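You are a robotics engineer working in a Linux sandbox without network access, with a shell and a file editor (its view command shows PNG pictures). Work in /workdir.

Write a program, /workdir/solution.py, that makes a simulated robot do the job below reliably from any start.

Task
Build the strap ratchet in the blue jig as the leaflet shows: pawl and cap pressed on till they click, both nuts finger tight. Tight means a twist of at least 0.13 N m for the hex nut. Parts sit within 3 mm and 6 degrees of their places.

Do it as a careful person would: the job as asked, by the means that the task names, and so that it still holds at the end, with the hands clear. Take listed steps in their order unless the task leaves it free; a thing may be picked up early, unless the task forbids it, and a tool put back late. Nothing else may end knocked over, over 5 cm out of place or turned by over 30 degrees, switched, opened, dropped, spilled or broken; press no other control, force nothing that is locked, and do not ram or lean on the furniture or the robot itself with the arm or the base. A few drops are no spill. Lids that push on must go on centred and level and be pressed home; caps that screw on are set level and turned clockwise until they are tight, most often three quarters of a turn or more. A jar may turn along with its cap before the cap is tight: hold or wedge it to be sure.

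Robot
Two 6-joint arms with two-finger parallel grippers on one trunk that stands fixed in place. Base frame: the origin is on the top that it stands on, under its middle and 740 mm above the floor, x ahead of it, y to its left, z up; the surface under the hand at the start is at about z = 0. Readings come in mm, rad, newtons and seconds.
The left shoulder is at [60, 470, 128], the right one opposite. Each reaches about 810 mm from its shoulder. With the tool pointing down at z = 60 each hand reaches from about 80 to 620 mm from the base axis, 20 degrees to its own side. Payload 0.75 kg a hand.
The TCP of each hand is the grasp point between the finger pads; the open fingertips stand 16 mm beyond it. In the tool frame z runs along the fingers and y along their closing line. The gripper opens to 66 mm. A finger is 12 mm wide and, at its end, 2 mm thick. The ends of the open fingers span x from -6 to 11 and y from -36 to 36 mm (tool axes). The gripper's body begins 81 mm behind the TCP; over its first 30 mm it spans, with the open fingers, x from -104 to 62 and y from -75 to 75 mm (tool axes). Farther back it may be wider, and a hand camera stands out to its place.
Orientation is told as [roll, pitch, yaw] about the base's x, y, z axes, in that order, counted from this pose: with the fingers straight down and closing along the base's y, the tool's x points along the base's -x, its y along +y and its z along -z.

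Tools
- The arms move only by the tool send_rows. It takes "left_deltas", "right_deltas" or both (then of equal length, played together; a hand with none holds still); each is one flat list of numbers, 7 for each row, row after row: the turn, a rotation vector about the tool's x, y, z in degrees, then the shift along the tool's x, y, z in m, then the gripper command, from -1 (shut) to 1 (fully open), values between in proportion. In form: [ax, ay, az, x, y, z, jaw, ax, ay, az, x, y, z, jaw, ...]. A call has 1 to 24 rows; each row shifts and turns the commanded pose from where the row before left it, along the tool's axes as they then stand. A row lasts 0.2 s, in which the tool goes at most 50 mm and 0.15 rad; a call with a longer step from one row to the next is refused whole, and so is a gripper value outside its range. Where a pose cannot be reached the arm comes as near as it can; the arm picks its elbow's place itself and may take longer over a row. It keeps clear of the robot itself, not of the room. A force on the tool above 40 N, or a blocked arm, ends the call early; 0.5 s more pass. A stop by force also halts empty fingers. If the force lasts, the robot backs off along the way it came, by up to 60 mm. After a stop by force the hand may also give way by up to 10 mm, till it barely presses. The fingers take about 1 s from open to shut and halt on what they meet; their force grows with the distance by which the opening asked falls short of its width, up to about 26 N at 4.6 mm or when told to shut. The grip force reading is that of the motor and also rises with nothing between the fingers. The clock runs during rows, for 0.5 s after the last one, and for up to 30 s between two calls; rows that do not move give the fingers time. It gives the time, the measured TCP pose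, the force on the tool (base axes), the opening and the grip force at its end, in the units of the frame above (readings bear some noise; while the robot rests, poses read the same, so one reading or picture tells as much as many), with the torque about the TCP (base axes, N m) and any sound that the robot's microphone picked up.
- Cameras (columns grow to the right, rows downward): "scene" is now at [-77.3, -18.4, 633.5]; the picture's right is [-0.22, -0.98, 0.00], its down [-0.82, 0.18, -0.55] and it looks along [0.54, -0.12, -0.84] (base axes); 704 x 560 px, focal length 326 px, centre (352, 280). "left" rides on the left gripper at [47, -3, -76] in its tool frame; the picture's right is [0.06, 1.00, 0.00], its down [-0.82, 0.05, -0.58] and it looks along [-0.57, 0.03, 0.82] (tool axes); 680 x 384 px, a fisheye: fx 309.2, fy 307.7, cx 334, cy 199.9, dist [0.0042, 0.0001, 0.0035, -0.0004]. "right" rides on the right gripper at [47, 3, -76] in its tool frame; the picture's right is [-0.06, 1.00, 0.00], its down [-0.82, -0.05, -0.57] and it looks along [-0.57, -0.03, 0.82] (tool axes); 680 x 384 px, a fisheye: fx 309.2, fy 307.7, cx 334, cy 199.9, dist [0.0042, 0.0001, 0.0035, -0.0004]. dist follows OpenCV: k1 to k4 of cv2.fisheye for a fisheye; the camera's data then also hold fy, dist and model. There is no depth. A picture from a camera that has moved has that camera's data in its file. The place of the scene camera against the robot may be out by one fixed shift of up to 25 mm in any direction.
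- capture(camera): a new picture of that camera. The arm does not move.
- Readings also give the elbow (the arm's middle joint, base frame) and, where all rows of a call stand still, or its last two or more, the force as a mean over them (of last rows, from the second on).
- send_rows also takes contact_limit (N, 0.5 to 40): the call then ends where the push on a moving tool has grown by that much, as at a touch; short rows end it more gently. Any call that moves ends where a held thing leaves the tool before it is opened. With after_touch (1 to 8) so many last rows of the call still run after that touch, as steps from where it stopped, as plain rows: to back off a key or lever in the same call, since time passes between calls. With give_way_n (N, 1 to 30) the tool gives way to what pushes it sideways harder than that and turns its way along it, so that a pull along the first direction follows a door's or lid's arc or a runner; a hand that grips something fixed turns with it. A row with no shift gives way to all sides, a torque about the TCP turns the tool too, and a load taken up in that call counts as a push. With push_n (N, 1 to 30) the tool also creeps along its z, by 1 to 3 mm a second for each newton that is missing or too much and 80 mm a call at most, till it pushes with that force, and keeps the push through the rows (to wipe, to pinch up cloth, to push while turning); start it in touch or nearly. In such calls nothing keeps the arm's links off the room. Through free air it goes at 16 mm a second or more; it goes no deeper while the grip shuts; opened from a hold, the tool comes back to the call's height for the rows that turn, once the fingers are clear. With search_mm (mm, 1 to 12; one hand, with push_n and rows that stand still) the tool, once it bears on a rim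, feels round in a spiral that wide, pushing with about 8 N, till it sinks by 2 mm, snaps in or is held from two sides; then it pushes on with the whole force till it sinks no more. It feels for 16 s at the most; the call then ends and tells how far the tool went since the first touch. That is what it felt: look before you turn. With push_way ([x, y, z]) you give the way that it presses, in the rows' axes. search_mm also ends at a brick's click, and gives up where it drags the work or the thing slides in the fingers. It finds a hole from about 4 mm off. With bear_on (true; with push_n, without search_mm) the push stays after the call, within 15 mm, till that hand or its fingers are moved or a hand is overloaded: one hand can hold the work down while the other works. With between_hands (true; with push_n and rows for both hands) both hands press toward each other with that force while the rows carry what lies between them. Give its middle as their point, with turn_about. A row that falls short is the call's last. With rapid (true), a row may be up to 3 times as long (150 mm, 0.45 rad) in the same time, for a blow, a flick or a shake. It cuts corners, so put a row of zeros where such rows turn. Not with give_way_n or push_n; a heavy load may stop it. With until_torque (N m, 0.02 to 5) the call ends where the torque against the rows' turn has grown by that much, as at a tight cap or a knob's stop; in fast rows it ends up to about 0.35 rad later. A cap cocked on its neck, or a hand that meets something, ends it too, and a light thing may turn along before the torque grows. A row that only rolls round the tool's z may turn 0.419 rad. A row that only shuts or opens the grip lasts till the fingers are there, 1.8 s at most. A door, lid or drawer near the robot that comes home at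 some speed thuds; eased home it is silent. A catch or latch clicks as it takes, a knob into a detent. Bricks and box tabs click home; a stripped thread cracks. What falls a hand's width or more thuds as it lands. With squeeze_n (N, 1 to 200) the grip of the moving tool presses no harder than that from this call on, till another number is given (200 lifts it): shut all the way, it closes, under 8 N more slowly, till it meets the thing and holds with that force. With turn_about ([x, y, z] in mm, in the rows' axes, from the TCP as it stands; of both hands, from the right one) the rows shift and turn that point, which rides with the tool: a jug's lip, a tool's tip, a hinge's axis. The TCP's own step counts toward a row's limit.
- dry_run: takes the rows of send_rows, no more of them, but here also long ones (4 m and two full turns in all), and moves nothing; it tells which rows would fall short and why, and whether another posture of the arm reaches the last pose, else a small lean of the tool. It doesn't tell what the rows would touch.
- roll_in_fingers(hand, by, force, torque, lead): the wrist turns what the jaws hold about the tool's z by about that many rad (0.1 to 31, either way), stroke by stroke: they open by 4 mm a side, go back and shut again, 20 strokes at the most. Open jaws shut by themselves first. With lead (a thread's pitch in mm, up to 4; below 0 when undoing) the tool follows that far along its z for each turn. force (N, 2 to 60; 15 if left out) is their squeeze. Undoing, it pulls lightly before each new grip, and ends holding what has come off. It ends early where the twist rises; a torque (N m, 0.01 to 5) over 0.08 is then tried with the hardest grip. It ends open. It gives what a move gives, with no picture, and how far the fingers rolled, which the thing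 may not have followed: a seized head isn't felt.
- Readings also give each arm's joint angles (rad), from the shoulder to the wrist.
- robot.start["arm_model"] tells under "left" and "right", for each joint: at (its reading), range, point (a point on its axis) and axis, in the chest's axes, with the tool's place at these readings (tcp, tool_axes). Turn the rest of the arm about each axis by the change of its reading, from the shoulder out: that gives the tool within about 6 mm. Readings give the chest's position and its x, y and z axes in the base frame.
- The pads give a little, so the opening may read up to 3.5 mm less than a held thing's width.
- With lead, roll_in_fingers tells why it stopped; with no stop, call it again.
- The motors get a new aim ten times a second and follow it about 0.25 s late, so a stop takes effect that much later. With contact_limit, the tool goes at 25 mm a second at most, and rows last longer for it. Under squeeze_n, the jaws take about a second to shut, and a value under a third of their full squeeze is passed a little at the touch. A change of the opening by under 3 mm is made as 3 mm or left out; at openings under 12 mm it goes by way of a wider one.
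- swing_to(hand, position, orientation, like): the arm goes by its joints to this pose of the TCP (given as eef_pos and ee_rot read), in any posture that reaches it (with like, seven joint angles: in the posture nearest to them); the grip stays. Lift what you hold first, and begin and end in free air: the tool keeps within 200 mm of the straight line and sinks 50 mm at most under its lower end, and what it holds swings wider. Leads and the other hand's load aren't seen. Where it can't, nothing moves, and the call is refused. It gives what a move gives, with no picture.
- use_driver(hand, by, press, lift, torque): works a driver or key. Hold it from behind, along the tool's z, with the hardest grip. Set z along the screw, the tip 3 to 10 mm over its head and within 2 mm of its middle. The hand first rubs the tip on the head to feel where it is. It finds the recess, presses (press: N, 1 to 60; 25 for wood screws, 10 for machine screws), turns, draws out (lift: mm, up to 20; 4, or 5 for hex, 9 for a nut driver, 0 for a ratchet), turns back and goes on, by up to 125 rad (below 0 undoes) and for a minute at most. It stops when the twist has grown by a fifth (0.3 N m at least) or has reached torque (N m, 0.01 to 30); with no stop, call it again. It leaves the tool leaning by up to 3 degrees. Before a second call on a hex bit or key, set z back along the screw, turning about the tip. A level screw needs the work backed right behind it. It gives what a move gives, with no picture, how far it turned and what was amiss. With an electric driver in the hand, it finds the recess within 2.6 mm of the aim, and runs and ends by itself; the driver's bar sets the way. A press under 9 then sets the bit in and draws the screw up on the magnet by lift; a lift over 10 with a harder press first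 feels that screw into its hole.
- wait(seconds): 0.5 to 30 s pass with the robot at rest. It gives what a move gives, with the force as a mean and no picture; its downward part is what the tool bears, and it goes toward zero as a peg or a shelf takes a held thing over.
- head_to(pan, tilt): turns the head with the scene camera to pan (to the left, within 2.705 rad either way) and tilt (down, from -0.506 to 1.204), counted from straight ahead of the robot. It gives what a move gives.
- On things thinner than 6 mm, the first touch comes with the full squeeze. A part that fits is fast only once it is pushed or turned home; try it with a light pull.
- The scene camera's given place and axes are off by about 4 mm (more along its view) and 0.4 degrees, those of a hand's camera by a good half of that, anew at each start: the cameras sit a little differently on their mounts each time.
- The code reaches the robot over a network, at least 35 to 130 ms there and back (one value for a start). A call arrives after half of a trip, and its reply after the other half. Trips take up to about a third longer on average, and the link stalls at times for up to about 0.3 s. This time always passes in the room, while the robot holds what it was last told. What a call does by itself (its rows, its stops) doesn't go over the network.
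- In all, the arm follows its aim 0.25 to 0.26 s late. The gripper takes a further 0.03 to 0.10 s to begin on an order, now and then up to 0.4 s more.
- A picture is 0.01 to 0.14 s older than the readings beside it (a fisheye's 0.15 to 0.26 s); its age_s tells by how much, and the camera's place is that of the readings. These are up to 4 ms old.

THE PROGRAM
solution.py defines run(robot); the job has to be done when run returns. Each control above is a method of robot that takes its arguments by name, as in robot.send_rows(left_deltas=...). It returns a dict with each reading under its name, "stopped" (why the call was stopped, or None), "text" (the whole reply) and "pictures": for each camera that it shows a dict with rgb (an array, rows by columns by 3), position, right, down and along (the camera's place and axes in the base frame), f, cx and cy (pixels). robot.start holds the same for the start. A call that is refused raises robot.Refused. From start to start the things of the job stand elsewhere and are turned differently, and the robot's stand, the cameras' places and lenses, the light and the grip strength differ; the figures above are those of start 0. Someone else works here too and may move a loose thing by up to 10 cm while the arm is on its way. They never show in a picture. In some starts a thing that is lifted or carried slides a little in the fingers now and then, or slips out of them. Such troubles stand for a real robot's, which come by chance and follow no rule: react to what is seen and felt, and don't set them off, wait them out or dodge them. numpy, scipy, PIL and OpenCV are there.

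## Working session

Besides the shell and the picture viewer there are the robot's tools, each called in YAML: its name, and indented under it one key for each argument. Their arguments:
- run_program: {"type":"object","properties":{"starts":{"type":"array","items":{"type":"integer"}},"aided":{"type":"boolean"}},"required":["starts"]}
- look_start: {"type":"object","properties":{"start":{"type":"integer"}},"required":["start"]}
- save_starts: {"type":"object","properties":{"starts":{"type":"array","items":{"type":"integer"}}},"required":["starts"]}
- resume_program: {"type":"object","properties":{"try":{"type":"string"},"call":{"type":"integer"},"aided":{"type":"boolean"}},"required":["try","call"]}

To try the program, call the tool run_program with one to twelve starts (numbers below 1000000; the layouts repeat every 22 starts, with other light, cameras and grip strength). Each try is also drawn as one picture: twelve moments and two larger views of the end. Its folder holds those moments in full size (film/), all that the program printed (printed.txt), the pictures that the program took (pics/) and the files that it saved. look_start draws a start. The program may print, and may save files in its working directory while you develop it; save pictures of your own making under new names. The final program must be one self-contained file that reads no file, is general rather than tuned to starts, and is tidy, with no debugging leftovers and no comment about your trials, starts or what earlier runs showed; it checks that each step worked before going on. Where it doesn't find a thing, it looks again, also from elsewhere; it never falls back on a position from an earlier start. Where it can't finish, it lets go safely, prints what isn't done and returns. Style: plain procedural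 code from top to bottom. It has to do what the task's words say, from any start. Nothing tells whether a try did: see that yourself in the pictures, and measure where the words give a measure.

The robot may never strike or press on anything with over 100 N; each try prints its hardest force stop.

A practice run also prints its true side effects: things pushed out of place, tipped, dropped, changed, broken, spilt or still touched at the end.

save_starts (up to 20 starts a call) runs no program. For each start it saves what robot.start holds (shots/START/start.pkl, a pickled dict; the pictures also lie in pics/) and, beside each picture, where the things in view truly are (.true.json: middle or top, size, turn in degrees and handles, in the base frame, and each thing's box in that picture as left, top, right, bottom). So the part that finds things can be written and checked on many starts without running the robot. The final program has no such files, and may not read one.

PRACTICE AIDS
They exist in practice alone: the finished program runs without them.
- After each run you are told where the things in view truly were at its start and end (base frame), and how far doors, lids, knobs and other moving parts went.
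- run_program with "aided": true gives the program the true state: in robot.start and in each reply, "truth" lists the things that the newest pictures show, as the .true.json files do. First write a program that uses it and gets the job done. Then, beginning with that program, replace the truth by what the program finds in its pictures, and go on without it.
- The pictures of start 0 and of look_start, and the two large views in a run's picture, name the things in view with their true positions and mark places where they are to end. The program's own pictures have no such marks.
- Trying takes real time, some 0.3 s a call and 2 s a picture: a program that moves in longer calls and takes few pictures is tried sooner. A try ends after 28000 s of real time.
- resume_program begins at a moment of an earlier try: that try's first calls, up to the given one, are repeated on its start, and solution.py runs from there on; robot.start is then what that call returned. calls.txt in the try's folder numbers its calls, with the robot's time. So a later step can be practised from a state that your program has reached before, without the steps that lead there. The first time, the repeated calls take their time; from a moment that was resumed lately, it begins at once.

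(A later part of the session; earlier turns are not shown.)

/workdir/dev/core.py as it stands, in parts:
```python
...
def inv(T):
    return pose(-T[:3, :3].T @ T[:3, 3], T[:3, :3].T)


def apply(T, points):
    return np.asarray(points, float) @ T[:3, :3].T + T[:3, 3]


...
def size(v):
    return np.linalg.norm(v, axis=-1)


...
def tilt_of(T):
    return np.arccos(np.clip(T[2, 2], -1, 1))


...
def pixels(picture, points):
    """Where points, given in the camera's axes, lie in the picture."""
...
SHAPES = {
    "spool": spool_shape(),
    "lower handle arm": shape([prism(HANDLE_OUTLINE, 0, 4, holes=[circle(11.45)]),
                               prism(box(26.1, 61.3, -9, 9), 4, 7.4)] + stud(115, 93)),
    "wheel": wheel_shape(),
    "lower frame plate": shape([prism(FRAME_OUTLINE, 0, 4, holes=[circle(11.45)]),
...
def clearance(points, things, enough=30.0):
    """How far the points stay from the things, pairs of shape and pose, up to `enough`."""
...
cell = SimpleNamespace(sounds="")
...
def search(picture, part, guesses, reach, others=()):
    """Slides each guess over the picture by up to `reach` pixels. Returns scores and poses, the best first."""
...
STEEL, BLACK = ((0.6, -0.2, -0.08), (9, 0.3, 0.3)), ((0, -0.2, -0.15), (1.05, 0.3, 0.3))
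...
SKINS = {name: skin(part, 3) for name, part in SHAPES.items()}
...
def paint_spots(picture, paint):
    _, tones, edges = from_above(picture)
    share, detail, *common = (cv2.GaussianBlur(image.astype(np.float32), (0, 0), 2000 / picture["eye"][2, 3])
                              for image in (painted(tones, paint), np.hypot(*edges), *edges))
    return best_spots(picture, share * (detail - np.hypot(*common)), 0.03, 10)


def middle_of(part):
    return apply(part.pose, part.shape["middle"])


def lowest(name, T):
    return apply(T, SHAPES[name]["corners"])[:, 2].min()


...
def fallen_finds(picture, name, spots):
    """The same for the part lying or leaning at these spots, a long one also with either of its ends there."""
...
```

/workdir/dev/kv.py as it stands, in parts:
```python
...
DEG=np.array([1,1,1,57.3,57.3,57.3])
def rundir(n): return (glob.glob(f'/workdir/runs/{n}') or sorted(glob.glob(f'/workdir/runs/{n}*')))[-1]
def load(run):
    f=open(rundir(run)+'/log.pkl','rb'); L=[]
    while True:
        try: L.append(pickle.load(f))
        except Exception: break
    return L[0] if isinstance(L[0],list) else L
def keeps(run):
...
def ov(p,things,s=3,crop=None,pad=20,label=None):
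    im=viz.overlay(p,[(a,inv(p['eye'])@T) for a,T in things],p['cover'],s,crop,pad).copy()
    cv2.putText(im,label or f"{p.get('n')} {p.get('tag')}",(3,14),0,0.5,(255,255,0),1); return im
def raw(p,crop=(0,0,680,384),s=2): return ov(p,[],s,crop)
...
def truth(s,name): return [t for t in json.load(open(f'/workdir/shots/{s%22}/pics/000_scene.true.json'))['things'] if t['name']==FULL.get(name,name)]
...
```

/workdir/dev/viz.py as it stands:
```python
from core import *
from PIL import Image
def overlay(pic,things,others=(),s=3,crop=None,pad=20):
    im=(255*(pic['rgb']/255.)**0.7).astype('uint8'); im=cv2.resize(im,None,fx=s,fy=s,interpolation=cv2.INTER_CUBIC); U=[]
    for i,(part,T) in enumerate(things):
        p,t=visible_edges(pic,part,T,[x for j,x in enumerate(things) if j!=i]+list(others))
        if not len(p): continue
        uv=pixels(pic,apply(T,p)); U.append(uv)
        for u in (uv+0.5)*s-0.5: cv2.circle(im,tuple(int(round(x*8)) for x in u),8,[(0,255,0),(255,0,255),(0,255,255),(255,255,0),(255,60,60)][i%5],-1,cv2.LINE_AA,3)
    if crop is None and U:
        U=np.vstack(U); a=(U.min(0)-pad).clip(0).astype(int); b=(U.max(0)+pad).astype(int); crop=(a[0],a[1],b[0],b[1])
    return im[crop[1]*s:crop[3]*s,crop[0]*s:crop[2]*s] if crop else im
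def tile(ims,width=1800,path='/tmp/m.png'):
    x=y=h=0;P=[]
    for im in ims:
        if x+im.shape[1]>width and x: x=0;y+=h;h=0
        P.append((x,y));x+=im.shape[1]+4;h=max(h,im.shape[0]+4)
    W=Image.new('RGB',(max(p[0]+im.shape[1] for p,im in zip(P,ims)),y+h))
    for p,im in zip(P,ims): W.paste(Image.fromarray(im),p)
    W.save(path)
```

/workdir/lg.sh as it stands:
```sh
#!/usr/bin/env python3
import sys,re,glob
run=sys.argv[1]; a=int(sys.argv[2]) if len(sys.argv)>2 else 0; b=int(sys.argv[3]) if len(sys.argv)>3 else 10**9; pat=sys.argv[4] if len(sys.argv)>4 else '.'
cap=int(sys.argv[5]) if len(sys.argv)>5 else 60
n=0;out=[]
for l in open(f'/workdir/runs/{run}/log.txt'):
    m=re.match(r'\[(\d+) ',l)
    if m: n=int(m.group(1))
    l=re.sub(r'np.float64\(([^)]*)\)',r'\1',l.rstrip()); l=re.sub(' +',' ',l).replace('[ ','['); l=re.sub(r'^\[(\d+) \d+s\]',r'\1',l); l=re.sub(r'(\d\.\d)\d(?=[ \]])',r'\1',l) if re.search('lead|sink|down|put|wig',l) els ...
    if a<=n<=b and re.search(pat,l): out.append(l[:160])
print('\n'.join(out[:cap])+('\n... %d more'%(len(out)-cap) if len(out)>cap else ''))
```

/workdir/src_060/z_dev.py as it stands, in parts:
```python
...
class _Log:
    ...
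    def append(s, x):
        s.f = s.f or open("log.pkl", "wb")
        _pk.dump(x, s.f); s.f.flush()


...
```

run_program:
  starts: [67,110,111,112,113,114,115,116,117,118,119,120]
  aided: true

```text
start 67: the program ran to its end; ended at 195 s after 96 calls; force stops 0; side effects: none; picture: runs/061_start67/film.png
truly, at the start (base frame, mm): slotted spool middle [71.0, -81.0, 49.0], turned -75.0 degrees; lower handle arm middle [430.0, 396.0, 67.0], turned -84.0 degrees; toothed wheel middle [306.0, -171.0, 23.0], turned -86.0 degrees; lower frame plate middle [356.0, 383.0, 59.0], turned -84.0 degrees; spacer sleeve middle [454.0, -74.0, 27.0], turned -115.0 degrees; handle grip middle [403.0, -188.0, 44.0], turned 158.0 degrees; upper frame plate middle [281.0, 375.0, 28.0], turned -84.0 degrees; toothed wheel middle [314.0, -271.0, 23.0], turned -86.0 degrees; upper handle arm middle [206.0, 372.0, 23.0], turned -84.0 degrees; locking pawl middle [189.0, -58.0, 7.0], turned 169.0 degrees; spool cap middle [477.0, -151.0, 7.0], turned -82.0 degrees; hex nut middle [196.0, 20.0, 6.0], turned -33.0 degrees; hex nut middle [174.0, 109.0, 6.0], turned -67.0 degrees; plate rest middle [321.0, 382.0, 11.0], turned -84.0 degrees; ratchet parts board middle [311.0, -231.0, 14.0], turned -86.0 degrees
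truly, at the end (base frame, mm): slotted spool middle [71.0, -81.0, 49.0], turned -75.0 degrees; lower handle arm middle [430.0, 396.0, 67.0], turned -84.0 degrees; toothed wheel middle [306.0, -171.0, 23.0], turned -86.0 degrees; lower frame plate middle [356.0, 383.0, 59.0], turned -84.0 degrees; spacer sleeve middle [454.0, -74.0, 27.0], turned -115.0 degrees; handle grip middle [403.0, -188.0, 44.0], turned 158.0 degrees; upper frame plate middle [281.0, 375.0, 28.0], turned -84.0 degrees; toothed wheel middle [314.0, -271.0, 23.0], turned -86.0 degrees; upper handle arm middle [206.0, 372.0, 23.0], turned -84.0 degrees; locking pawl middle [189.0, -58.0, 7.0], turned 169.0 degrees; spool cap middle [477.0, -151.0, 7.0], turned -82.0 degrees; hex nut middle [196.0, 20.0, 6.0], turned -33.0 degrees; hex nut middle [174.0, 109.0, 6.0], turned -67.0 degrees; ratchet parts board middle [311.0, -231.0, 14.0], turned -86.0 degrees; plate rest middle [321.0, 382.0, 11.0], turned -84.0 degrees
2.73 0.99 0.6 ]
[96 194s] stand [2.59 2.57 2.58 2.6 ]
[96 194s] checkpoint survey
SURVEY OK
[96 194s] end wall 298 cpu 47 rss 210

start 110: the program ran to its end; ended at 287 s after 126 calls; force stops 0; side effects: none; picture: runs/061_start110/film.png
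truly, at the start (base frame, mm): slotted spool middle [380.0, -170.0, 49.0], turned -60.0 degrees; lower handle arm middle [314.0, 179.0, 67.0], turned -99.0 degrees; toothed wheel middle [273.0, -335.0, 23.0], turned -77.0 degrees; lower frame plate middle [239.0, 185.0, 59.0], turned -99.0 degrees; spacer sleeve middle [12.0, -147.0, 27.0], turned -35.0 degrees; handle grip middle [441.0, -263.0, 14.0], turned 101.0 degrees; upper frame plate middle [165.0, 196.0, 28.0], turned -99.0 degrees; toothed wheel middle [296.0, -432.0, 23.0], turned -77.0 degrees; upper handle arm middle [92.0, 213.0, 23.0], turned -99.0 degrees; locking pawl middle [130.0, -181.0, 7.0], turned 145.0 degrees; spool cap middle [291.0, -500.0, 16.0], turned 32.0 degrees; hex nut middle [343.0, -43.0, 6.0], turned 50.0 degrees; hex nut middle [340.0, -87.0, 6.0], turned -139.0 degrees; plate rest middle [205.0, 193.0, 11.0], turned -99.0 degrees; leaflet middle [519.0, -18.0, 133.0], turned -88.0 degrees; ratchet parts board middle [287.0, -393.0, 14.0], turned -77.0 degrees
truly, at the end (base frame, mm): slotted spool middle [380.0, -170.0, 49.0], turned -60.0 degrees; lower handle arm middle [314.0, 179.0, 67.0], turned -99.0 degrees; toothed wheel middle [273.0, -335.0, 23.0], turned -77.0 degrees; lower frame plate middle [239.0, 185.0, 59.0], turned -99.0 degrees; spacer sleeve middle [12.0, -147.0, 27.0], turned -35.0 degrees; handle grip middle [441.0, -263.0, 14.0], turned 101.0 degrees; upper frame plate middle [165.0, 196.0, 28.0], turned -99.0 degrees; toothed wheel middle [296.0, -432.0, 23.0], turned -77.0 degrees; upper handle arm middle [92.0, 213.0, 23.0], turned -99.0 degrees; locking pawl middle [130.0, -181.0, 7.0], turned 145.0 degrees; spool cap middle [291.0, -500.0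, 16.0], turned 32.0 degrees; hex nut middle [343.0, -43.0, 6.0], turned 50.0 degrees; hex nut middle [340.0, -87.0, 6.0], turned -139.0 degrees; ratchet parts board middle [287.0, -393.0, 14.0], turned -77.0 degrees; leaflet middle [519.0, -18.0, 133.0], turned -88.0 degrees
/90 0.84/90 0.84/90 0.84/90 0.84/90 0.84/90 0.85/90
[126 286s] checkpoint survey
SURVEY OK
[126 286s] end wall 373 cpu 58 rss 221

start 111: the program ran to its end; ended at 204 s after 101 calls; force stops 0; side effects: none; picture: runs/061_start111/film.png
truly, at the start (base frame, mm): slotted spool middle [71.0, -81.0, 49.0], turned -75.0 degrees; lower handle arm middle [430.0, 396.0, 67.0], turned -84.0 degrees; toothed wheel middle [306.0, -171.0, 23.0], turned -86.0 degrees; lower frame plate middle [356.0, 383.0, 59.0], turned -84.0 degrees; spacer sleeve middle [454.0, -74.0, 27.0], turned -115.0 degrees; handle grip middle [403.0, -188.0, 44.0], turned 158.0 degrees; upper frame plate middle [281.0, 375.0, 28.0], turned -84.0 degrees; toothed wheel middle [314.0, -271.0, 23.0], turned -86.0 degrees; upper handle arm middle [206.0, 372.0, 23.0], turned -84.0 degrees; locking pawl middle [189.0, -58.0, 7.0], turned 169.0 degrees; spool cap middle [477.0, -151.0, 7.0], turned -82.0 degrees; hex nut middle [196.0, 20.0, 6.0], turned -33.0 degrees; hex nut middle [174.0, 109.0, 6.0], turned -67.0 degrees; plate rest middle [321.0, 382.0, 11.0], turned -84.0 degrees; ratchet parts board middle [311.0, -231.0, 14.0], turned -86.0 degrees; leaflet middle [608.0, 10.0, 133.0], turned -89.0 degrees
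truly, at the end (base frame, mm): slotted spool middle [71.0, -81.0, 49.0], turned -75.0 degrees; lower handle arm middle [430.0, 396.0, 67.0], turned -84.0 degrees; toothed wheel middle [306.0, -171.0, 23.0], turned -86.0 degrees; lower frame plate middle [356.0, 383.0, 59.0], turned -84.0 degrees; spacer sleeve middle [454.0, -74.0, 27.0], turned -115.0 degrees; handle grip middle [403.0, -188.0, 44.0], turned 158.0 degrees; upper frame plate middle [281.0, 375.0, 28.0], turned -84.0 degrees; toothed wheel middle [314.0, -271.0, 23.0], turned -86.0 degrees; upper handle arm middle [206.0, 372.0, 23.0], turned -84.0 degrees; locking pawl middle [189.0, -58.0, 7.0], turned 169.0 degrees; spool cap middle [477.0, -151.0, 7.0], turned -82.0 degrees; hex nut middle [196.0, 20.0, 6.0], turned -33.0 degrees; hex nut middle [174.0, 109.0, 6.0], turned -67.0 degrees; plate rest middle [321.0, 382.0, 11.0], turned -84.0 degrees; ratchet parts board middle [311.0, -231.0, 14.0], turned -86.0 degrees
1 0.66 2.68]
[101 204s] stand [2.5  2.51 2.48 2.5 ]
[101 204s] checkpoint survey
SURVEY OK
[101 204s] end wall 308 cpu 48 rss 210

start 112: the program ran to its end; ended at 141 s after 78 calls; force stops 0; side effects: none; picture: runs/061_start112/film.png
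truly, at the start (base frame, mm): slotted spool middle [531.0, -182.0, 49.0], turned -80.0 degrees; lower handle arm middle [467.0, 323.0, 67.0], turned -98.0 degrees; toothed wheel middle [334.0, -175.0, 23.0], turned -89.0 degrees; lower frame plate middle [392.0, 327.0, 59.0], turned -98.0 degrees; spacer sleeve middle [271.0, 34.0, 27.0], turned -17.0 degrees; handle grip middle [498.0, -108.0, 35.0], turned -63.0 degrees; upper frame plate middle [318.0, 337.0, 28.0], turned -98.0 degrees; toothed wheel middle [335.0, -275.0, 23.0], turned -89.0 degrees; upper handle arm middle [244.0, 353.0, 23.0], turned -98.0 degrees; locking pawl middle [447.0, -86.0, 7.0], turned -97.0 degrees; spool cap middle [383.0, -419.0, 7.0], turned -157.0 degrees; hex nut middle [195.0, -24.0, 6.0], turned -135.0 degrees; hex nut middle [513.0, -270.0, 6.0], turned -78.0 degrees; plate rest middle [358.0, 335.0, 11.0], turned -98.0 degrees; ratchet parts board middle [335.0, -235.0, 14.0], turned -89.0 degrees; leaflet middle [645.0, 117.0, 133.0], turned -93.0 degrees
truly, at the end (base frame, mm): slotted spool middle [531.0, -182.0, 49.0], turned -80.0 degrees; lower handle arm middle [467.0, 323.0, 67.0], turned -98.0 degrees; toothed wheel middle [334.0, -175.0, 23.0], turned -89.0 degrees; lower frame plate middle [392.0, 327.0, 59.0], turned -98.0 degrees; spacer sleeve middle [271.0, 34.0, 27.0], turned -17.0 degrees; handle grip middle [498.0, -108.0, 35.0], turned -63.0 degrees; upper frame plate middle [318.0, 337.0, 28.0], turned -98.0 degrees; toothed wheel middle [335.0, -275.0, 23.0], turned -89.0 degrees; upper handle arm middle [244.0, 353.0, 23.0], turned -98.0 degrees; locking pawl middle [447.0, -86.0, 7.0], turned -97.0 degrees; spool cap middle [383.0, -419.0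, 7.0], turned -157.0 degrees; hex nut middle [195.0, -24.0, 6.0], turned -135.0 degrees; hex nut middle [513.0, -270.0, 6.0], turned -78.0 degrees; plate rest middle [358.0, 335.0, 11.0], turned -98.0 degrees; ratchet parts board middle [335.0, -235.0, 14.0], turned -89.0 degrees
2.71 1.24 0.81]
[78 141s] stand [2.32 2.31 2.29 2.3 ]
[78 141s] checkpoint survey
SURVEY OK
[78 141s] end wall 254 cpu 47 rss 209

start 113: the program ran to its end; ended at 287 s after 123 calls; force stops 0; side effects: none; picture: runs/061_start113/film.png
truly, at the start (base frame, mm): slotted spool middle [130.0, 1.0, 49.0], turned -146.0 degrees; lower handle arm middle [425.0, 333.0, 67.0], turned -104.0 degrees; toothed wheel middle [370.0, -101.0, 23.0], turned -79.0 degrees; lower frame plate middle [351.0, 345.0, 59.0], turned -104.0 degrees; spacer sleeve middle [411.0, 1.0, 27.0], turned -45.0 degrees; handle grip middle [136.0, -180.0, 35.0], turned -111.0 degrees; upper frame plate middle [278.0, 363.0, 28.0], turned -104.0 degrees; toothed wheel middle [389.0, -199.0, 23.0], turned -79.0 degrees; upper handle arm middle [206.0, 387.0, 23.0], turned -104.0 degrees; locking pawl middle [230.0, 101.0, 7.0], turned 165.0 degrees; spool cap middle [195.0, -39.0, 7.0], turned -63.0 degrees; hex nut middle [486.0, 100.0, 6.0], turned 62.0 degrees; hex nut middle [295.0, -395.0, 6.0], turned 9.0 degrees; ratchet parts board middle [381.0, -160.0, 14.0], turned -79.0 degrees; plate rest middle [317.0, 357.0, 11.0], turned -104.0 degrees; leaflet middle [663.0, 13.0, 133.0], turned -90.0 degrees
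truly, at the end (base frame, mm): slotted spool middle [130.0, 1.0, 49.0], turned -146.0 degrees; lower handle arm middle [425.0, 333.0, 67.0], turned -104.0 degrees; toothed wheel middle [370.0, -101.0, 23.0], turned -79.0 degrees; lower frame plate middle [351.0, 345.0, 59.0], turned -104.0 degrees; spacer sleeve middle [411.0, 1.0, 27.0], turned -45.0 degrees; handle grip middle [136.0, -180.0, 35.0], turned -111.0 degrees; upper frame plate middle [278.0, 363.0, 28.0], turned -104.0 degrees; toothed wheel middle [389.0, -199.0, 23.0], turned -79.0 degrees; upper handle arm middle [206.0, 387.0, 23.0], turned -104.0 degrees; locking pawl middle [230.0, 101.0, 7.0], turned 165.0 degrees; spool cap middle [195.0, -39.0, 7.0], turned -63.0 degrees; hex nut middle [486.0, 100.0, 6.0], turned 62.0 degrees; hex nut middle [295.0, -395.0, 6.0], turned 9.0 degrees; plate rest middle [317.0, 357.0, 11.0], turned -104.0 degrees
ar 0.31/0 0.95/0 0.95/0 0.95/0 0.00/0 0.00/0 0.95/0
[123 287s] checkpoint survey
SURVEY OK
[123 287s] end wall 385 cpu 71 rss 220

start 114: the program ran to its end; ended at 201 s after 96 calls; force stops 0; side effects: none; picture: runs/061_start114/film.png
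truly, at the start (base frame, mm): slotted spool middle [197.0, -390.0, 49.0], turned -5.0 degrees; lower handle arm middle [422.0, 349.0, 67.0], turned -70.0 degrees; toothed wheel middle [363.0, -265.0, 23.0], turned -87.0 degrees; lower frame plate middle [353.0, 319.0, 59.0], turned -70.0 degrees; spacer sleeve middle [274.0, -396.0, 36.0], turned 8.0 degrees; handle grip middle [167.0, -294.0, 35.0], turned 88.0 degrees; upper frame plate middle [282.0, 294.0, 28.0], turned -70.0 degrees; toothed wheel middle [368.0, -364.0, 23.0], turned -87.0 degrees; upper handle arm middle [210.0, 273.0, 23.0], turned -70.0 degrees; locking pawl middle [201.0, -129.0, 7.0], turned 24.0 degrees; spool cap middle [492.0, -112.0, 7.0], turned 101.0 degrees; hex nut middle [338.0, -499.0, 6.0], turned -34.0 degrees; hex nut middle [225.0, -11.0, 6.0], turned -80.0 degrees; plate rest middle [319.0, 310.0, 11.0], turned -70.0 degrees; ratchet parts board middle [366.0, -324.0, 14.0], turned -87.0 degrees; leaflet middle [642.0, 75.0, 133.0], turned -86.0 degrees
truly, at the end (base frame, mm): slotted spool middle [197.0, -390.0, 49.0], turned -5.0 degrees; lower handle arm middle [422.0, 349.0, 67.0], turned -70.0 degrees; toothed wheel middle [363.0, -265.0, 23.0], turned -87.0 degrees; lower frame plate middle [353.0, 319.0, 59.0], turned -70.0 degrees; spacer sleeve middle [274.0, -396.0, 36.0], turned 8.0 degrees; handle grip middle [167.0, -294.0, 35.0], turned 88.0 degrees; upper frame plate middle [282.0, 294.0, 28.0], turned -70.0 degrees; toothed wheel middle [368.0, -364.0, 23.0], turned -87.0 degrees; upper handle arm middle [210.0, 273.0, 23.0], turned -70.0 degrees; locking pawl middle [201.0, -129.0, 7.0], turned 24.0 degrees; spool cap middle [492.0, -112.0, 7.0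], turned 101.0 degrees; hex nut middle [338.0, -499.0, 6.0], turned -34.0 degrees; hex nut middle [225.0, -11.0, 6.0], turned -80.0 degrees; plate rest middle [319.0, 310.0, 11.0], turned -70.0 degrees; ratchet parts board middle [366.0, -324.0, 14.0], turned -87.0 degrees; leaflet middle [642.0, 75.0, 133.0], turned -86.0 degrees
2.87 1.44 0.89]
[96 200s] stand [2.5  2.5  2.46 2.41]
[96 200s] checkpoint survey
SURVEY OK
[96 200s] end wall 279 cpu 48 rss 210

start 115: the program ran to its end; ended at 179 s after 92 calls; force stops 0; side effects: none; picture: runs/061_start115/film.png
truly, at the start (base frame, mm): slotted spool middle [167.0, 63.0, 49.0], turned -83.0 degrees; lower handle arm middle [436.0, 432.0, 67.0], turned -67.0 degrees; toothed wheel middle [356.0, -157.0, 23.0], turned -88.0 degrees; lower frame plate middle [369.0, 398.0, 59.0], turned -67.0 degrees; spacer sleeve middle [258.0, 95.0, 27.0], turned -77.0 degrees; handle grip middle [484.0, -65.0, 35.0], turned -43.0 degrees; upper frame plate middle [300.0, 368.0, 28.0], turned -67.0 degrees; toothed wheel middle [360.0, -257.0, 23.0], turned -88.0 degrees; upper handle arm middle [229.0, 343.0, 23.0], turned -67.0 degrees; locking pawl middle [100.0, -131.0, 7.0], turned -166.0 degrees; spool cap middle [454.0, 1.0, 7.0], turned 107.0 degrees; hex nut middle [243.0, 46.0, 6.0], turned 62.0 degrees; hex nut middle [609.0, -213.0, 6.0], turned -1.0 degrees; ratchet parts board middle [358.0, -217.0, 14.0], turned -88.0 degrees; plate rest middle [336.0, 387.0, 11.0], turned -67.0 degrees; leaflet middle [652.0, 38.0, 133.0], turned -92.0 degrees
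truly, at the end (base frame, mm): slotted spool middle [167.0, 63.0, 49.0], turned -83.0 degrees; lower handle arm middle [436.0, 432.0, 67.0], turned -67.0 degrees; toothed wheel middle [356.0, -157.0, 23.0], turned -88.0 degrees; lower frame plate middle [369.0, 398.0, 59.0], turned -67.0 degrees; spacer sleeve middle [258.0, 95.0, 27.0], turned -77.0 degrees; handle grip middle [484.0, -65.0, 35.0], turned -43.0 degrees; upper frame plate middle [300.0, 368.0, 28.0], turned -67.0 degrees; toothed wheel middle [360.0, -257.0, 23.0], turned -88.0 degrees; upper handle arm middle [229.0, 343.0, 23.0], turned -67.0 degrees; locking pawl middle [100.0, -131.0, 7.0], turned -166.0 degrees; spool cap middle [454.0, 1.0, 7.0], turned 107.0 degrees; hex nut middle [243.0, 46.0, 6.0], turned 62.0 degrees; hex nut middle [609.0, -213.0, 6.0], turned -1.0 degrees; ratchet parts board middle [358.0, -217.0, 14.0], turned -88.0 degrees; leaflet middle [652.0, 38.0, 133.0], turned -92.0 degrees; plate rest middle [336.0, 387.0, 11.0], turned -67.0 degrees
0.64 0.94 2.89]
[92 179s] stand [2.58 2.53 2.54 2.59]
[92 179s] checkpoint survey
SURVEY OK
[92 179s] end wall 275 cpu 49 rss 210

start 116: the program ran to its end; ended at 213 s after 100 calls; force stops 0; side effects: none; picture: runs/061_start116/film.png
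truly, at the start (base frame, mm): slotted spool middle [456.0, 52.0, 49.0], turned -102.0 degrees; lower handle arm middle [425.0, 354.0, 67.0], turned -64.0 degrees; toothed wheel middle [338.0, -257.0, 23.0], turned -88.0 degrees; lower frame plate middle [360.0, 317.0, 59.0], turned -64.0 degrees; spacer sleeve middle [267.0, 11.0, 27.0], turned -15.0 degrees; handle grip middle [446.0, -81.0, 35.0], turned -153.0 degrees; upper frame plate middle [292.0, 285.0, 28.0], turned -64.0 degrees; toothed wheel middle [341.0, -357.0, 23.0], turned -88.0 degrees; upper handle arm middle [222.0, 257.0, 23.0], turned -64.0 degrees; locking pawl middle [71.0, -59.0, 7.0], turned 79.0 degrees; spool cap middle [587.0, -297.0, 7.0], turned 40.0 degrees; hex nut middle [485.0, -139.0, 6.0], turned -56.0 degrees; hex nut middle [518.0, -378.0, 6.0], turned -154.0 degrees; plate rest middle [327.0, 305.0, 11.0], turned -64.0 degrees; ratchet parts board middle [340.0, -317.0, 14.0], turned -88.0 degrees; leaflet middle [633.0, -22.0, 133.0], turned -91.0 degrees
truly, at the end (base frame, mm): slotted spool middle [456.0, 52.0, 49.0], turned -102.0 degrees; lower handle arm middle [425.0, 354.0, 67.0], turned -64.0 degrees; toothed wheel middle [338.0, -257.0, 23.0], turned -88.0 degrees; lower frame plate middle [360.0, 317.0, 59.0], turned -64.0 degrees; spacer sleeve middle [267.0, 11.0, 27.0], turned -15.0 degrees; handle grip middle [446.0, -81.0, 35.0], turned -153.0 degrees; upper frame plate middle [292.0, 285.0, 28.0], turned -64.0 degrees; toothed wheel middle [341.0, -357.0, 23.0], turned -88.0 degrees; upper handle arm middle [222.0, 257.0, 23.0], turned -64.0 degrees; locking pawl middle [71.0, -59.0, 7.0], turned 79.0 degrees; spool cap middle [587.0, -297.0, 7.0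], turned 40.0 degrees; hex nut middle [485.0, -139.0, 6.0], turned -56.0 degrees; hex nut middle [518.0, -378.0, 6.0], turned -154.0 degrees; plate rest middle [327.0, 305.0, 11.0], turned -64.0 degrees; ratchet parts board middle [340.0, -317.0, 14.0], turned -88.0 degrees; leaflet middle [633.0, -22.0, 133.0], turned -91.0 degrees
  0.96 0.61]
[100 213s] stand [2.25 2.26 2.27 2.16]
[100 213s] checkpoint survey
SURVEY OK
[100 213s] end wall 308 cpu 53 rss 209

start 117: the program ran to its end; ended at 165 s after 86 calls; force stops 0; side effects: none; picture: runs/061_start117/film.png
truly, at the start (base frame, mm): slotted spool middle [379.0, -348.0, 49.0], turned -51.0 degrees; lower handle arm middle [436.0, 339.0, 67.0], turned -96.0 degrees; toothed wheel middle [350.0, -140.0, 23.0], turned -90.0 degrees; lower frame plate middle [361.0, 342.0, 59.0], turned -96.0 degrees; spacer sleeve middle [292.0, -216.0, 36.0], turned 14.0 degrees; handle grip middle [541.0, -184.0, 35.0], turned -110.0 degrees; upper frame plate middle [286.0, 350.0, 28.0], turned -96.0 degrees; toothed wheel middle [350.0, -240.0, 23.0], turned -90.0 degrees; upper handle arm middle [212.0, 364.0, 23.0], turned -96.0 degrees; locking pawl middle [266.0, 115.0, 7.0], turned -139.0 degrees; spool cap middle [246.0, 18.0, 7.0], turned 1.0 degrees; hex nut middle [271.0, -32.0, 6.0], turned 115.0 degrees; hex nut middle [146.0, -206.0, 6.0], turned 70.0 degrees; ratchet parts board middle [350.0, -200.0, 14.0], turned -90.0 degrees; plate rest middle [326.0, 349.0, 11.0], turned -96.0 degrees; leaflet middle [617.0, 171.0, 133.0], turned -86.0 degrees
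truly, at the end (base frame, mm): slotted spool middle [379.0, -348.0, 49.0], turned -51.0 degrees; lower handle arm middle [436.0, 339.0, 67.0], turned -96.0 degrees; toothed wheel middle [350.0, -140.0, 23.0], turned -90.0 degrees; lower frame plate middle [361.0, 342.0, 59.0], turned -96.0 degrees; spacer sleeve middle [292.0, -216.0, 36.0], turned 14.0 degrees; handle grip middle [541.0, -184.0, 35.0], turned -110.0 degrees; upper frame plate middle [286.0, 350.0, 28.0], turned -96.0 degrees; toothed wheel middle [350.0, -240.0, 23.0], turned -90.0 degrees; upper handle arm middle [212.0, 364.0, 23.0], turned -96.0 degrees; locking pawl middle [266.0, 115.0, 7.0], turned -139.0 degrees; spool cap middle [246.0, 18.0, 7.0], turned 1.0 degrees; hex nut middle [271.0, -32.0, 6.0], turned 115.0 degrees; hex nut middle [146.0, -206.0, 6.0], turned 70.0 degrees; ratchet parts board middle [350.0, -200.0, 14.0], turned -90.0 degrees; plate rest middle [326.0, 349.0, 11.0], turned -96.0 degrees
2.65 1.01 0.74]
[86 165s] stand [2.16 2.16 2.16 2.14]
[86 165s] checkpoint survey
SURVEY OK
[86 165s] end wall 280 cpu 44 rss 209

start 118: the program ran to its end; ended at 331 s after 129 calls; force stops 0; side effects: none; picture: runs/061_start118/film.png
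truly, at the start (base frame, mm): slotted spool middle [249.0, -157.0, 49.0], turned -173.0 degrees; lower handle arm middle [400.0, 207.0, 67.0], turned -94.0 degrees; toothed wheel middle [374.0, -372.0, 23.0], turned -79.0 degrees; lower frame plate middle [325.0, 207.0, 59.0], turned -94.0 degrees; spacer sleeve middle [220.0, -86.0, 27.0], turned -81.0 degrees; handle grip middle [445.0, -569.0, 14.0], turned 14.0 degrees; upper frame plate middle [250.0, 213.0, 28.0], turned -94.0 degrees; toothed wheel middle [393.0, -470.0, 23.0], turned -79.0 degrees; upper handle arm middle [176.0, 224.0, 23.0], turned -94.0 degrees; locking pawl middle [42.0, -273.0, 7.0], turned -12.0 degrees; spool cap middle [458.0, -145.0, 7.0], turned 40.0 degrees; hex nut middle [472.0, -73.0, 6.0], turned -64.0 degrees; hex nut middle [247.0, -341.0, 11.0], turned -133.0 degrees; plate rest middle [290.0, 213.0, 11.0], turned -94.0 degrees; leaflet middle [632.0, -63.0, 133.0], turned -87.0 degrees; ratchet parts board middle [385.0, -431.0, 14.0], turned -79.0 degrees
truly, at the end (base frame, mm): slotted spool middle [249.0, -157.0, 49.0], turned -173.0 degrees; lower handle arm middle [400.0, 207.0, 67.0], turned -94.0 degrees; toothed wheel middle [374.0, -372.0, 23.0], turned -79.0 degrees; lower frame plate middle [325.0, 207.0, 59.0], turned -94.0 degrees; spacer sleeve middle [220.0, -86.0, 27.0], turned -81.0 degrees; handle grip middle [445.0, -569.0, 14.0], turned 14.0 degrees; upper frame plate middle [250.0, 213.0, 28.0], turned -94.0 degrees; toothed wheel middle [393.0, -470.0, 23.0], turned -79.0 degrees; upper handle arm middle [176.0, 224.0, 23.0], turned -94.0 degrees; locking pawl middle [42.0, -273.0, 7.0], turned -12.0 degrees; spool cap middle [458.0, -145.0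, 7.0], turned 40.0 degrees; hex nut middle [472.0, -73.0, 6.0], turned -64.0 degrees; hex nut middle [247.0, -341.0, 11.0], turned -133.0 degrees; ratchet parts board middle [385.0, -431.0, 14.0], turned -79.0 degrees; plate rest middle [290.0, 213.0, 11.0], turned -94.0 degrees
9 330s] sweep 1 unseen 830 missing [] lower f 1.01
[129 330s] checkpoint survey
SURVEY OK
[129 330s] end wall 459 cpu 114 rss 212

start 119: the program ran to its end; ended at 170 s after 88 calls; force stops 0; side effects: none; picture: runs/061_start119/film.png
truly, at the start (base frame, mm): slotted spool middle [539.0, -345.0, 49.0], turned -111.0 degrees; lower handle arm middle [422.0, 292.0, 67.0], turned -70.0 degrees; toothed wheel middle [350.0, -240.0, 23.0], turned -90.0 degrees; lower frame plate middle [353.0, 262.0, 59.0], turned -70.0 degrees; spacer sleeve middle [453.0, -141.0, 27.0], turned -99.0 degrees; handle grip middle [117.0, -341.0, 35.0], turned -94.0 degrees; upper frame plate middle [282.0, 237.0, 28.0], turned -70.0 degrees; toothed wheel middle [350.0, -340.0, 23.0], turned -90.0 degrees; upper handle arm middle [210.0, 216.0, 23.0], turned -70.0 degrees; locking pawl middle [231.0, -39.0, 7.0], turned -32.0 degrees; spool cap middle [226.0, -467.0, 7.0], turned -59.0 degrees; hex nut middle [114.0, -172.0, 6.0], turned 70.0 degrees; hex nut middle [179.0, 74.0, 6.0], turned -93.0 degrees; plate rest middle [319.0, 253.0, 11.0], turned -70.0 degrees; ratchet parts board middle [350.0, -300.0, 14.0], turned -90.0 degrees; leaflet middle [627.0, -16.0, 133.0], turned -86.0 degrees
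truly, at the end (base frame, mm): slotted spool middle [539.0, -345.0, 49.0], turned -111.0 degrees; lower handle arm middle [422.0, 292.0, 67.0], turned -70.0 degrees; toothed wheel middle [350.0, -240.0, 23.0], turned -90.0 degrees; lower frame plate middle [353.0, 262.0, 59.0], turned -70.0 degrees; spacer sleeve middle [453.0, -141.0, 27.0], turned -99.0 degrees; handle grip middle [117.0, -341.0, 35.0], turned -94.0 degrees; upper frame plate middle [282.0, 237.0, 28.0], turned -70.0 degrees; toothed wheel middle [350.0, -340.0, 23.0], turned -90.0 degrees; upper handle arm middle [210.0, 216.0, 23.0], turned -70.0 degrees; locking pawl middle [231.0, -39.0, 7.0], turned -32.0 degrees; spool cap middle [226.0, -467.0, 7.0], turned -59.0 degrees; hex nut middle [114.0, -172.0, 6.0], turned 70.0 degrees; hex nut middle [179.0, 74.0, 6.0], turned -93.0 degrees; plate rest middle [319.0, 253.0, 11.0], turned -70.0 degrees; ratchet parts board middle [350.0, -300.0, 14.0], turned -90.0 degrees
2.72 0.91 0.71]
[88 170s] stand [2.59 2.59 2.59 2.61]
[88 170s] checkpoint survey
SURVEY OK
[88 170s] end wall 283 cpu 47 rss 209

start 120: the program ran to its end; ended at 375 s after 152 calls; force stops 0; side effects: none; picture: runs/061_start120/film.png
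truly, at the start (base frame, mm): slotted spool middle [149.0, -45.0, 49.0], turned 53.0 degrees; lower handle arm middle [361.0, 281.0, 67.0], turned -76.0 degrees; toothed wheel middle [300.0, -290.0, 23.0], turned -90.0 degrees; lower frame plate middle [289.0, 258.0, 59.0], turned -76.0 degrees; spacer sleeve middle [122.0, -348.0, 27.0], turned 5.0 degrees; handle grip middle [367.0, -191.0, 14.0], turned 2.0 degrees; upper frame plate middle [217.0, 240.0, 28.0], turned -76.0 degrees; toothed wheel middle [300.0, -390.0, 23.0], turned -90.0 degrees; upper handle arm middle [142.0, 228.0, 23.0], turned -76.0 degrees; locking pawl middle [346.0, -517.0, 7.0], turned -118.0 degrees; spool cap middle [545.0, -395.0, 7.0], turned -24.0 degrees; hex nut middle [430.0, -81.0, 6.0], turned 160.0 degrees; hex nut middle [135.0, -136.0, 6.0], turned 29.0 degrees; plate rest middle [255.0, 252.0, 11.0], turned -76.0 degrees; ratchet parts board middle [300.0, -350.0, 14.0], turned -90.0 degrees; leaflet middle [591.0, -139.0, 133.0], turned -96.0 degrees
truly, at the end (base frame, mm): slotted spool middle [149.0, -45.0, 49.0], turned 53.0 degrees; lower handle arm middle [361.0, 281.0, 67.0], turned -76.0 degrees; toothed wheel middle [300.0, -290.0, 23.0], turned -90.0 degrees; lower frame plate middle [289.0, 258.0, 59.0], turned -76.0 degrees; spacer sleeve middle [122.0, -348.0, 27.0], turned 5.0 degrees; handle grip middle [367.0, -191.0, 14.0], turned 2.0 degrees; upper frame plate middle [217.0, 240.0, 28.0], turned -76.0 degrees; toothed wheel middle [300.0, -390.0, 23.0], turned -90.0 degrees; upper handle arm middle [142.0, 228.0, 23.0], turned -76.0 degrees; locking pawl middle [346.0, -517.0, 7.0], turned -118.0 degrees; spool cap middle [545.0, -395.0, 7.0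], turned -24.0 degrees; hex nut middle [430.0, -81.0, 6.0], turned 160.0 degrees; hex nut middle [135.0, -136.0, 6.0], turned 29.0 degrees; plate rest middle [255.0, 252.0, 11.0], turned -76.0 degrees; ratchet parts board middle [300.0, -350.0, 14.0], turned -90.0 degrees
2 375s] sweep 10 unseen 277 missing [] lower f 0.91
[152 375s] checkpoint survey
SURVEY OK
[152 375s] end wall 466 cpu 93 rss 212
```

```bash
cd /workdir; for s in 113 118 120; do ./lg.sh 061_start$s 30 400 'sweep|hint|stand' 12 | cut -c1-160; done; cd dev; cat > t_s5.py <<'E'
from kv import *
import os,re
for run in sorted(glob.glob('/workdir/runs/%s_*'%sys.argv[1])):
    run=os.path.basename(run); s=int(re.search(r'start(\d+)',run).group(1))
    try: d=pickle.load(open(rundir(run)+'/ck_survey.pkl','rb'))
    except Exception: print(run,'NO'); continue
    e=[(min([size(middle_of(q)-t['centre']) for t in truth(s,q.name)] or [-1]),q.name) for q in d['cell'].loose]
    lf=truth(s,'leaflet'); L=d['cell'].furniture[-1][1]
    print(run,len(e),'worst %.0f %s'%max(e),'stands',len(d['cell'].stands),'leaflet',(L[:2,3]-lf[0]['centre'][:2]).round() if lf else '')
E
python3 t_s5.py 061; python3 det6.py "061_start120:lower frame plate" "061_start118:lower frame plate" | cut -c1-120
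```

```text
121 sweep 32 unseen 146 missing ['upper handle arm'] lower h 1.05 lower f 0.81 upper f 0.80 wheel 0.97 wheel 0.95 spool 0.92 grip 0.89 sleeve 0.88 pawl 1.04 cap
121 stand [1.07 0.61 0.86 2.26 0.34 2.27 1.07 0.38]
121 stand [2.1 2.07 1.98]
123 hint upper handle arm 0.71 [202.91 393.51 16.68] near 0.31/0 0.95/0 0.95/0 0.95/0 0.00/0 0.00/0 0.95/0
122 sweep 31 unseen 161 missing ['lower frame plate', 'grip', 'nut'] lower h 0.79 upper f 0.92 upper h 0.95 wheel 1.00 wheel 0.93 spool 0.97 sleeve 0.98 pawl 0.
122 stand [0.95 0.54 0.7 2.54 0.45 2.77 1.26 0.71]
122 stand [2.44 2.45 2.44]
124 hint grip 1.00 [438.47 -573.66 13.09] near 0.94/90 0.94/90 0.94/90 0.94/90 0.94/90 0.94/90 0.94/90 0.96/90
127 hint nut 0.96 [192.29 156.04 0.18] near 0.26/90 0.53/90 0.49/90 0.46/90 0.34/0 0.00/0 0.00/0 0.00/0 0.65/95 0.65/85 0.65/85 0.65/95
129 sweep 1 unseen 830 missing [] lower f 1.01
121 sweep 32 unseen 184 missing ['lower frame plate', 'grip'] lower h 0.98 upper f 0.95 upper h 0.93 wheel 0.96 wheel 0.83 spool 0.80 sleeve 0.94 pawl 0.98 cap 
121 stand [0.5 2.76 1.06 0.63 1.08 0.63 0.81 2.74]
121 stand [2.25 2.29 2.3 ]
123 hint grip 0.98 [370.17 -193.53 7.65] near 1.00/90 1.00/90 1.00/90 1.00/90 1.00/90 1.00/90 1.00/90 1.00/90
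152 sweep 10 unseen 277 missing [] lower f 0.91
061_start110 13 worst 7 upper frame plate stands 2 leaflet [ 2. -1.]
061_start111 13 worst 7 lower handle arm stands 2 leaflet 
061_start112 13 worst 14 nut stands 2 leaflet [-1. -5.]
061_start113 13 worst 9 spool stands 2 leaflet [-0. -1.]
061_start114 13 worst 16 upper frame plate stands 2 leaflet [16. -7.]
061_start115 13 worst 6 spool stands 2 leaflet [9. 3.]
061_start116 13 worst 8 pawl stands 2 leaflet [14. -3.]
061_start117 13 worst 5 lower handle arm stands 2 leaflet [6. 4.]
061_start118 13 worst 365 nut stands 2 leaflet [ 1. -1.]
061_start119 13 worst 6 nut stands 2 leaflet [3. 4.]
061_start120 13 worst 4 nut stands 2 leaflet [7. 1.]
061_start67 13 worst 8 lower handle arm stands 2 leaflet 
061_start120:lower frame plate [289.0, 258.0, 59.0]
   71 inview True dist 361 spot 78 [] direct 0.96 like 1.04 paint 1.00
   94 inview True dist 361 spot 76 [] direct 0.94 like 1.01 paint 0.91
   102 inview True dist 336 spot 79 [] direct 0.96 like 1.04 paint 1.00
   127 inview True dist 353 spot 6 [0.0] direct 0.79 like 0.86 paint 0.95
061_start118:lower frame plate [325.0, 207.0, 59.0]
   85 inview False dist 654 spot 519 [] direct 0.84 like 0.91 paint 0.95
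   87 inview False dist 762 spot 534 [] direct 0.83 like 0.90 paint 0.94
   92 inview False dist 365 spot 5 [0.0] direct 0.74 like 0.80 paint 0.90
   99 inview False dist 482 spot 69 [] direct 0.75 like 0.83 paint 1.00
   104 inview False dist 305 spot 132 [] direct 0.93 like 0.97 paint 0.77
   129 inview True dist 324 spot 6 [np.float64(1.01)] direct 0.93 like 1.01 paint 1.00
```

View /tmp/m.png

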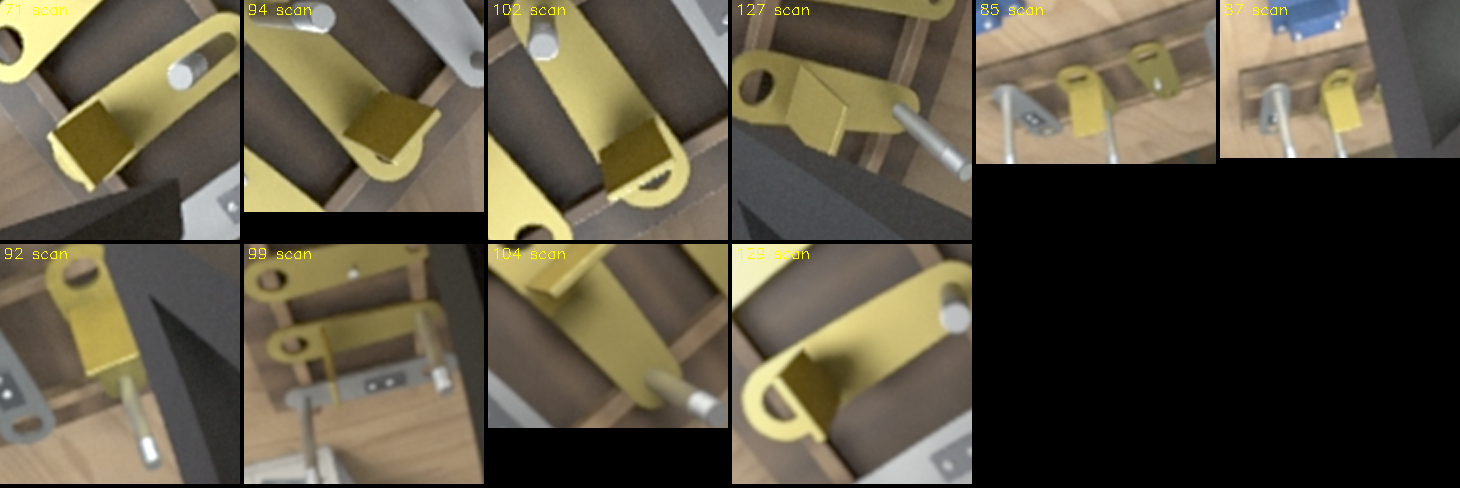

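```bash
cd /workdir/dev && cat > t_s6.py <<'E'
from kv import *
core.say=lambda *a:None; core.keep=lambda *a,**k:None; core.DEG=DEG
run='061_start118'
d=pickle.load(open(rundir(run)+'/ck_survey.pkl','rb')); cell.__dict__.update(d['cell'].__dict__)
cell.loose=[q for q in cell.loose if not(q.name=='nut' and tilt_of(q.pose)>1) and q.name!='lower frame plate']
ims=[];H=[]
for p in keeps(run):
    if p['tag']=='scan' and p['n']<123:
        for f in fallen_finds(p,'nut',paint_spots(p,STEEL)):
            if f[0]>0.7: H.append((f,p))
    if p['tag']=='hint' and p['name']=='nut':
        u=pixels(p,apply(inv(p['eye']),p['T'][:3,3])).astype(int); c=(u[0]-50,u[1]-50,u[0]+50,u[1]+50)
        ims+=[raw(p,c,2),ov(p,[(SHAPES['nut'],p['T'])],2,c)]
H.sort(key=lambda h:-h[0][0]); seen=[]
for f,p in H:
    m=apply(f[2],6*Z)
    if any(size(m-s)<10 and n==p['n'] for s,n in seen): continue
    seen.append((m,p['n'])); print(p['n'],'%.2f'%f[0],m.round(),'tilt %.0f'%(57.3*tilt_of(f[2])),'d %.0f'%size(m-p['eye'][:3,3]),'low %.0f'%lowest('nut',f[2]),'stand clear %.0f'%clearance(apply(f[2],SKINS['nut']),cell.stands))
    u=pixels(p,apply(inv(p['eye']),m)).astype(int); c=(max(u[0]-25,0),max(u[1]-25,0),u[0]+25,u[1]+25)
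    if len(ims)<12: ims+=[raw(p,c,4),ov(p,[(SHAPES['nut'],f[2])],4,c)]
viz.tile(ims,1250)
E
python3 t_s6.py | head -14; cd ..; grep -h "hint nut\|hint cap\|hint sleeve\|hint grip\|hint spool" runs/0{53,57,60,61,47}_*/log.txt | python3 -c "
import sys,re
for l in sys.stdin:
    m=re.search(r'hint (\w+) (\S+) \[(.*)\] near (.*)',l); near=max(float(x.split('/')[0]) for x in m.group(4).split())
    if 0.55<near<0.8: print(m.group(1),m.group(2),[round(float(x)) for x in m.group(3).split()],near)"
```

```text
99 0.96 [192. 156.   0.] tilt 90 d 410 low -9 stand clear -4
77 0.94 [402. 140.  11.] tilt 90 d 367 low 2 stand clear -5
74 0.92 [ 242. -342.   13.] tilt 43 d 455 low 2 stand clear 2
99 0.88 [171. 163.  16.] tilt 90 d 384 low 6 stand clear -5
85 0.85 [ 405. -476.   10.] tilt 43 d 441 low -2 stand clear -6
74 0.82 [-51. -42.   4.] tilt 51 d 404 low -8 stand clear 30
89 0.77 [ 241. -346.   16.] tilt 46 d 357 low 4 stand clear 2
79 0.76 [421. 248.   9.] tilt 43 d 453 low -2 stand clear -5
87 0.74 [ 247. -347.   17.] tilt 42 d 397 low 5 stand clear -0
92 0.74 [412. 153.   8.] tilt 90 d 388 low -1 stand clear -5
85 0.73 [ 244. -342.    8.] tilt 43 d 344 low -3 stand clear -0
96 0.72 [558. 762.  16.] tilt 90 d 471 low 7 stand clear 30
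118 0.72 [ 194. -767.    7.] tilt 50 d 406 low -6 stand clear 30
87 0.71 [ 358. -361.    8.] tilt 90 d 365 low -2 stand clear -5
nut 1.00 [241, -341, 13] 0.69
spool 0.74 [134, -158, 5] 0.75
spool 0.89 [136, -149, 16] 0.75
nut 1.00 [79, -134, 10] 0.71
spool 0.94 [102, 30, 8] 0.7
nut 0.87 [437, -390, 14] 0.76
nut 0.96 [192, 156, 0] 0.65
nut 0.98 [241, -342, 13] 0.68
```

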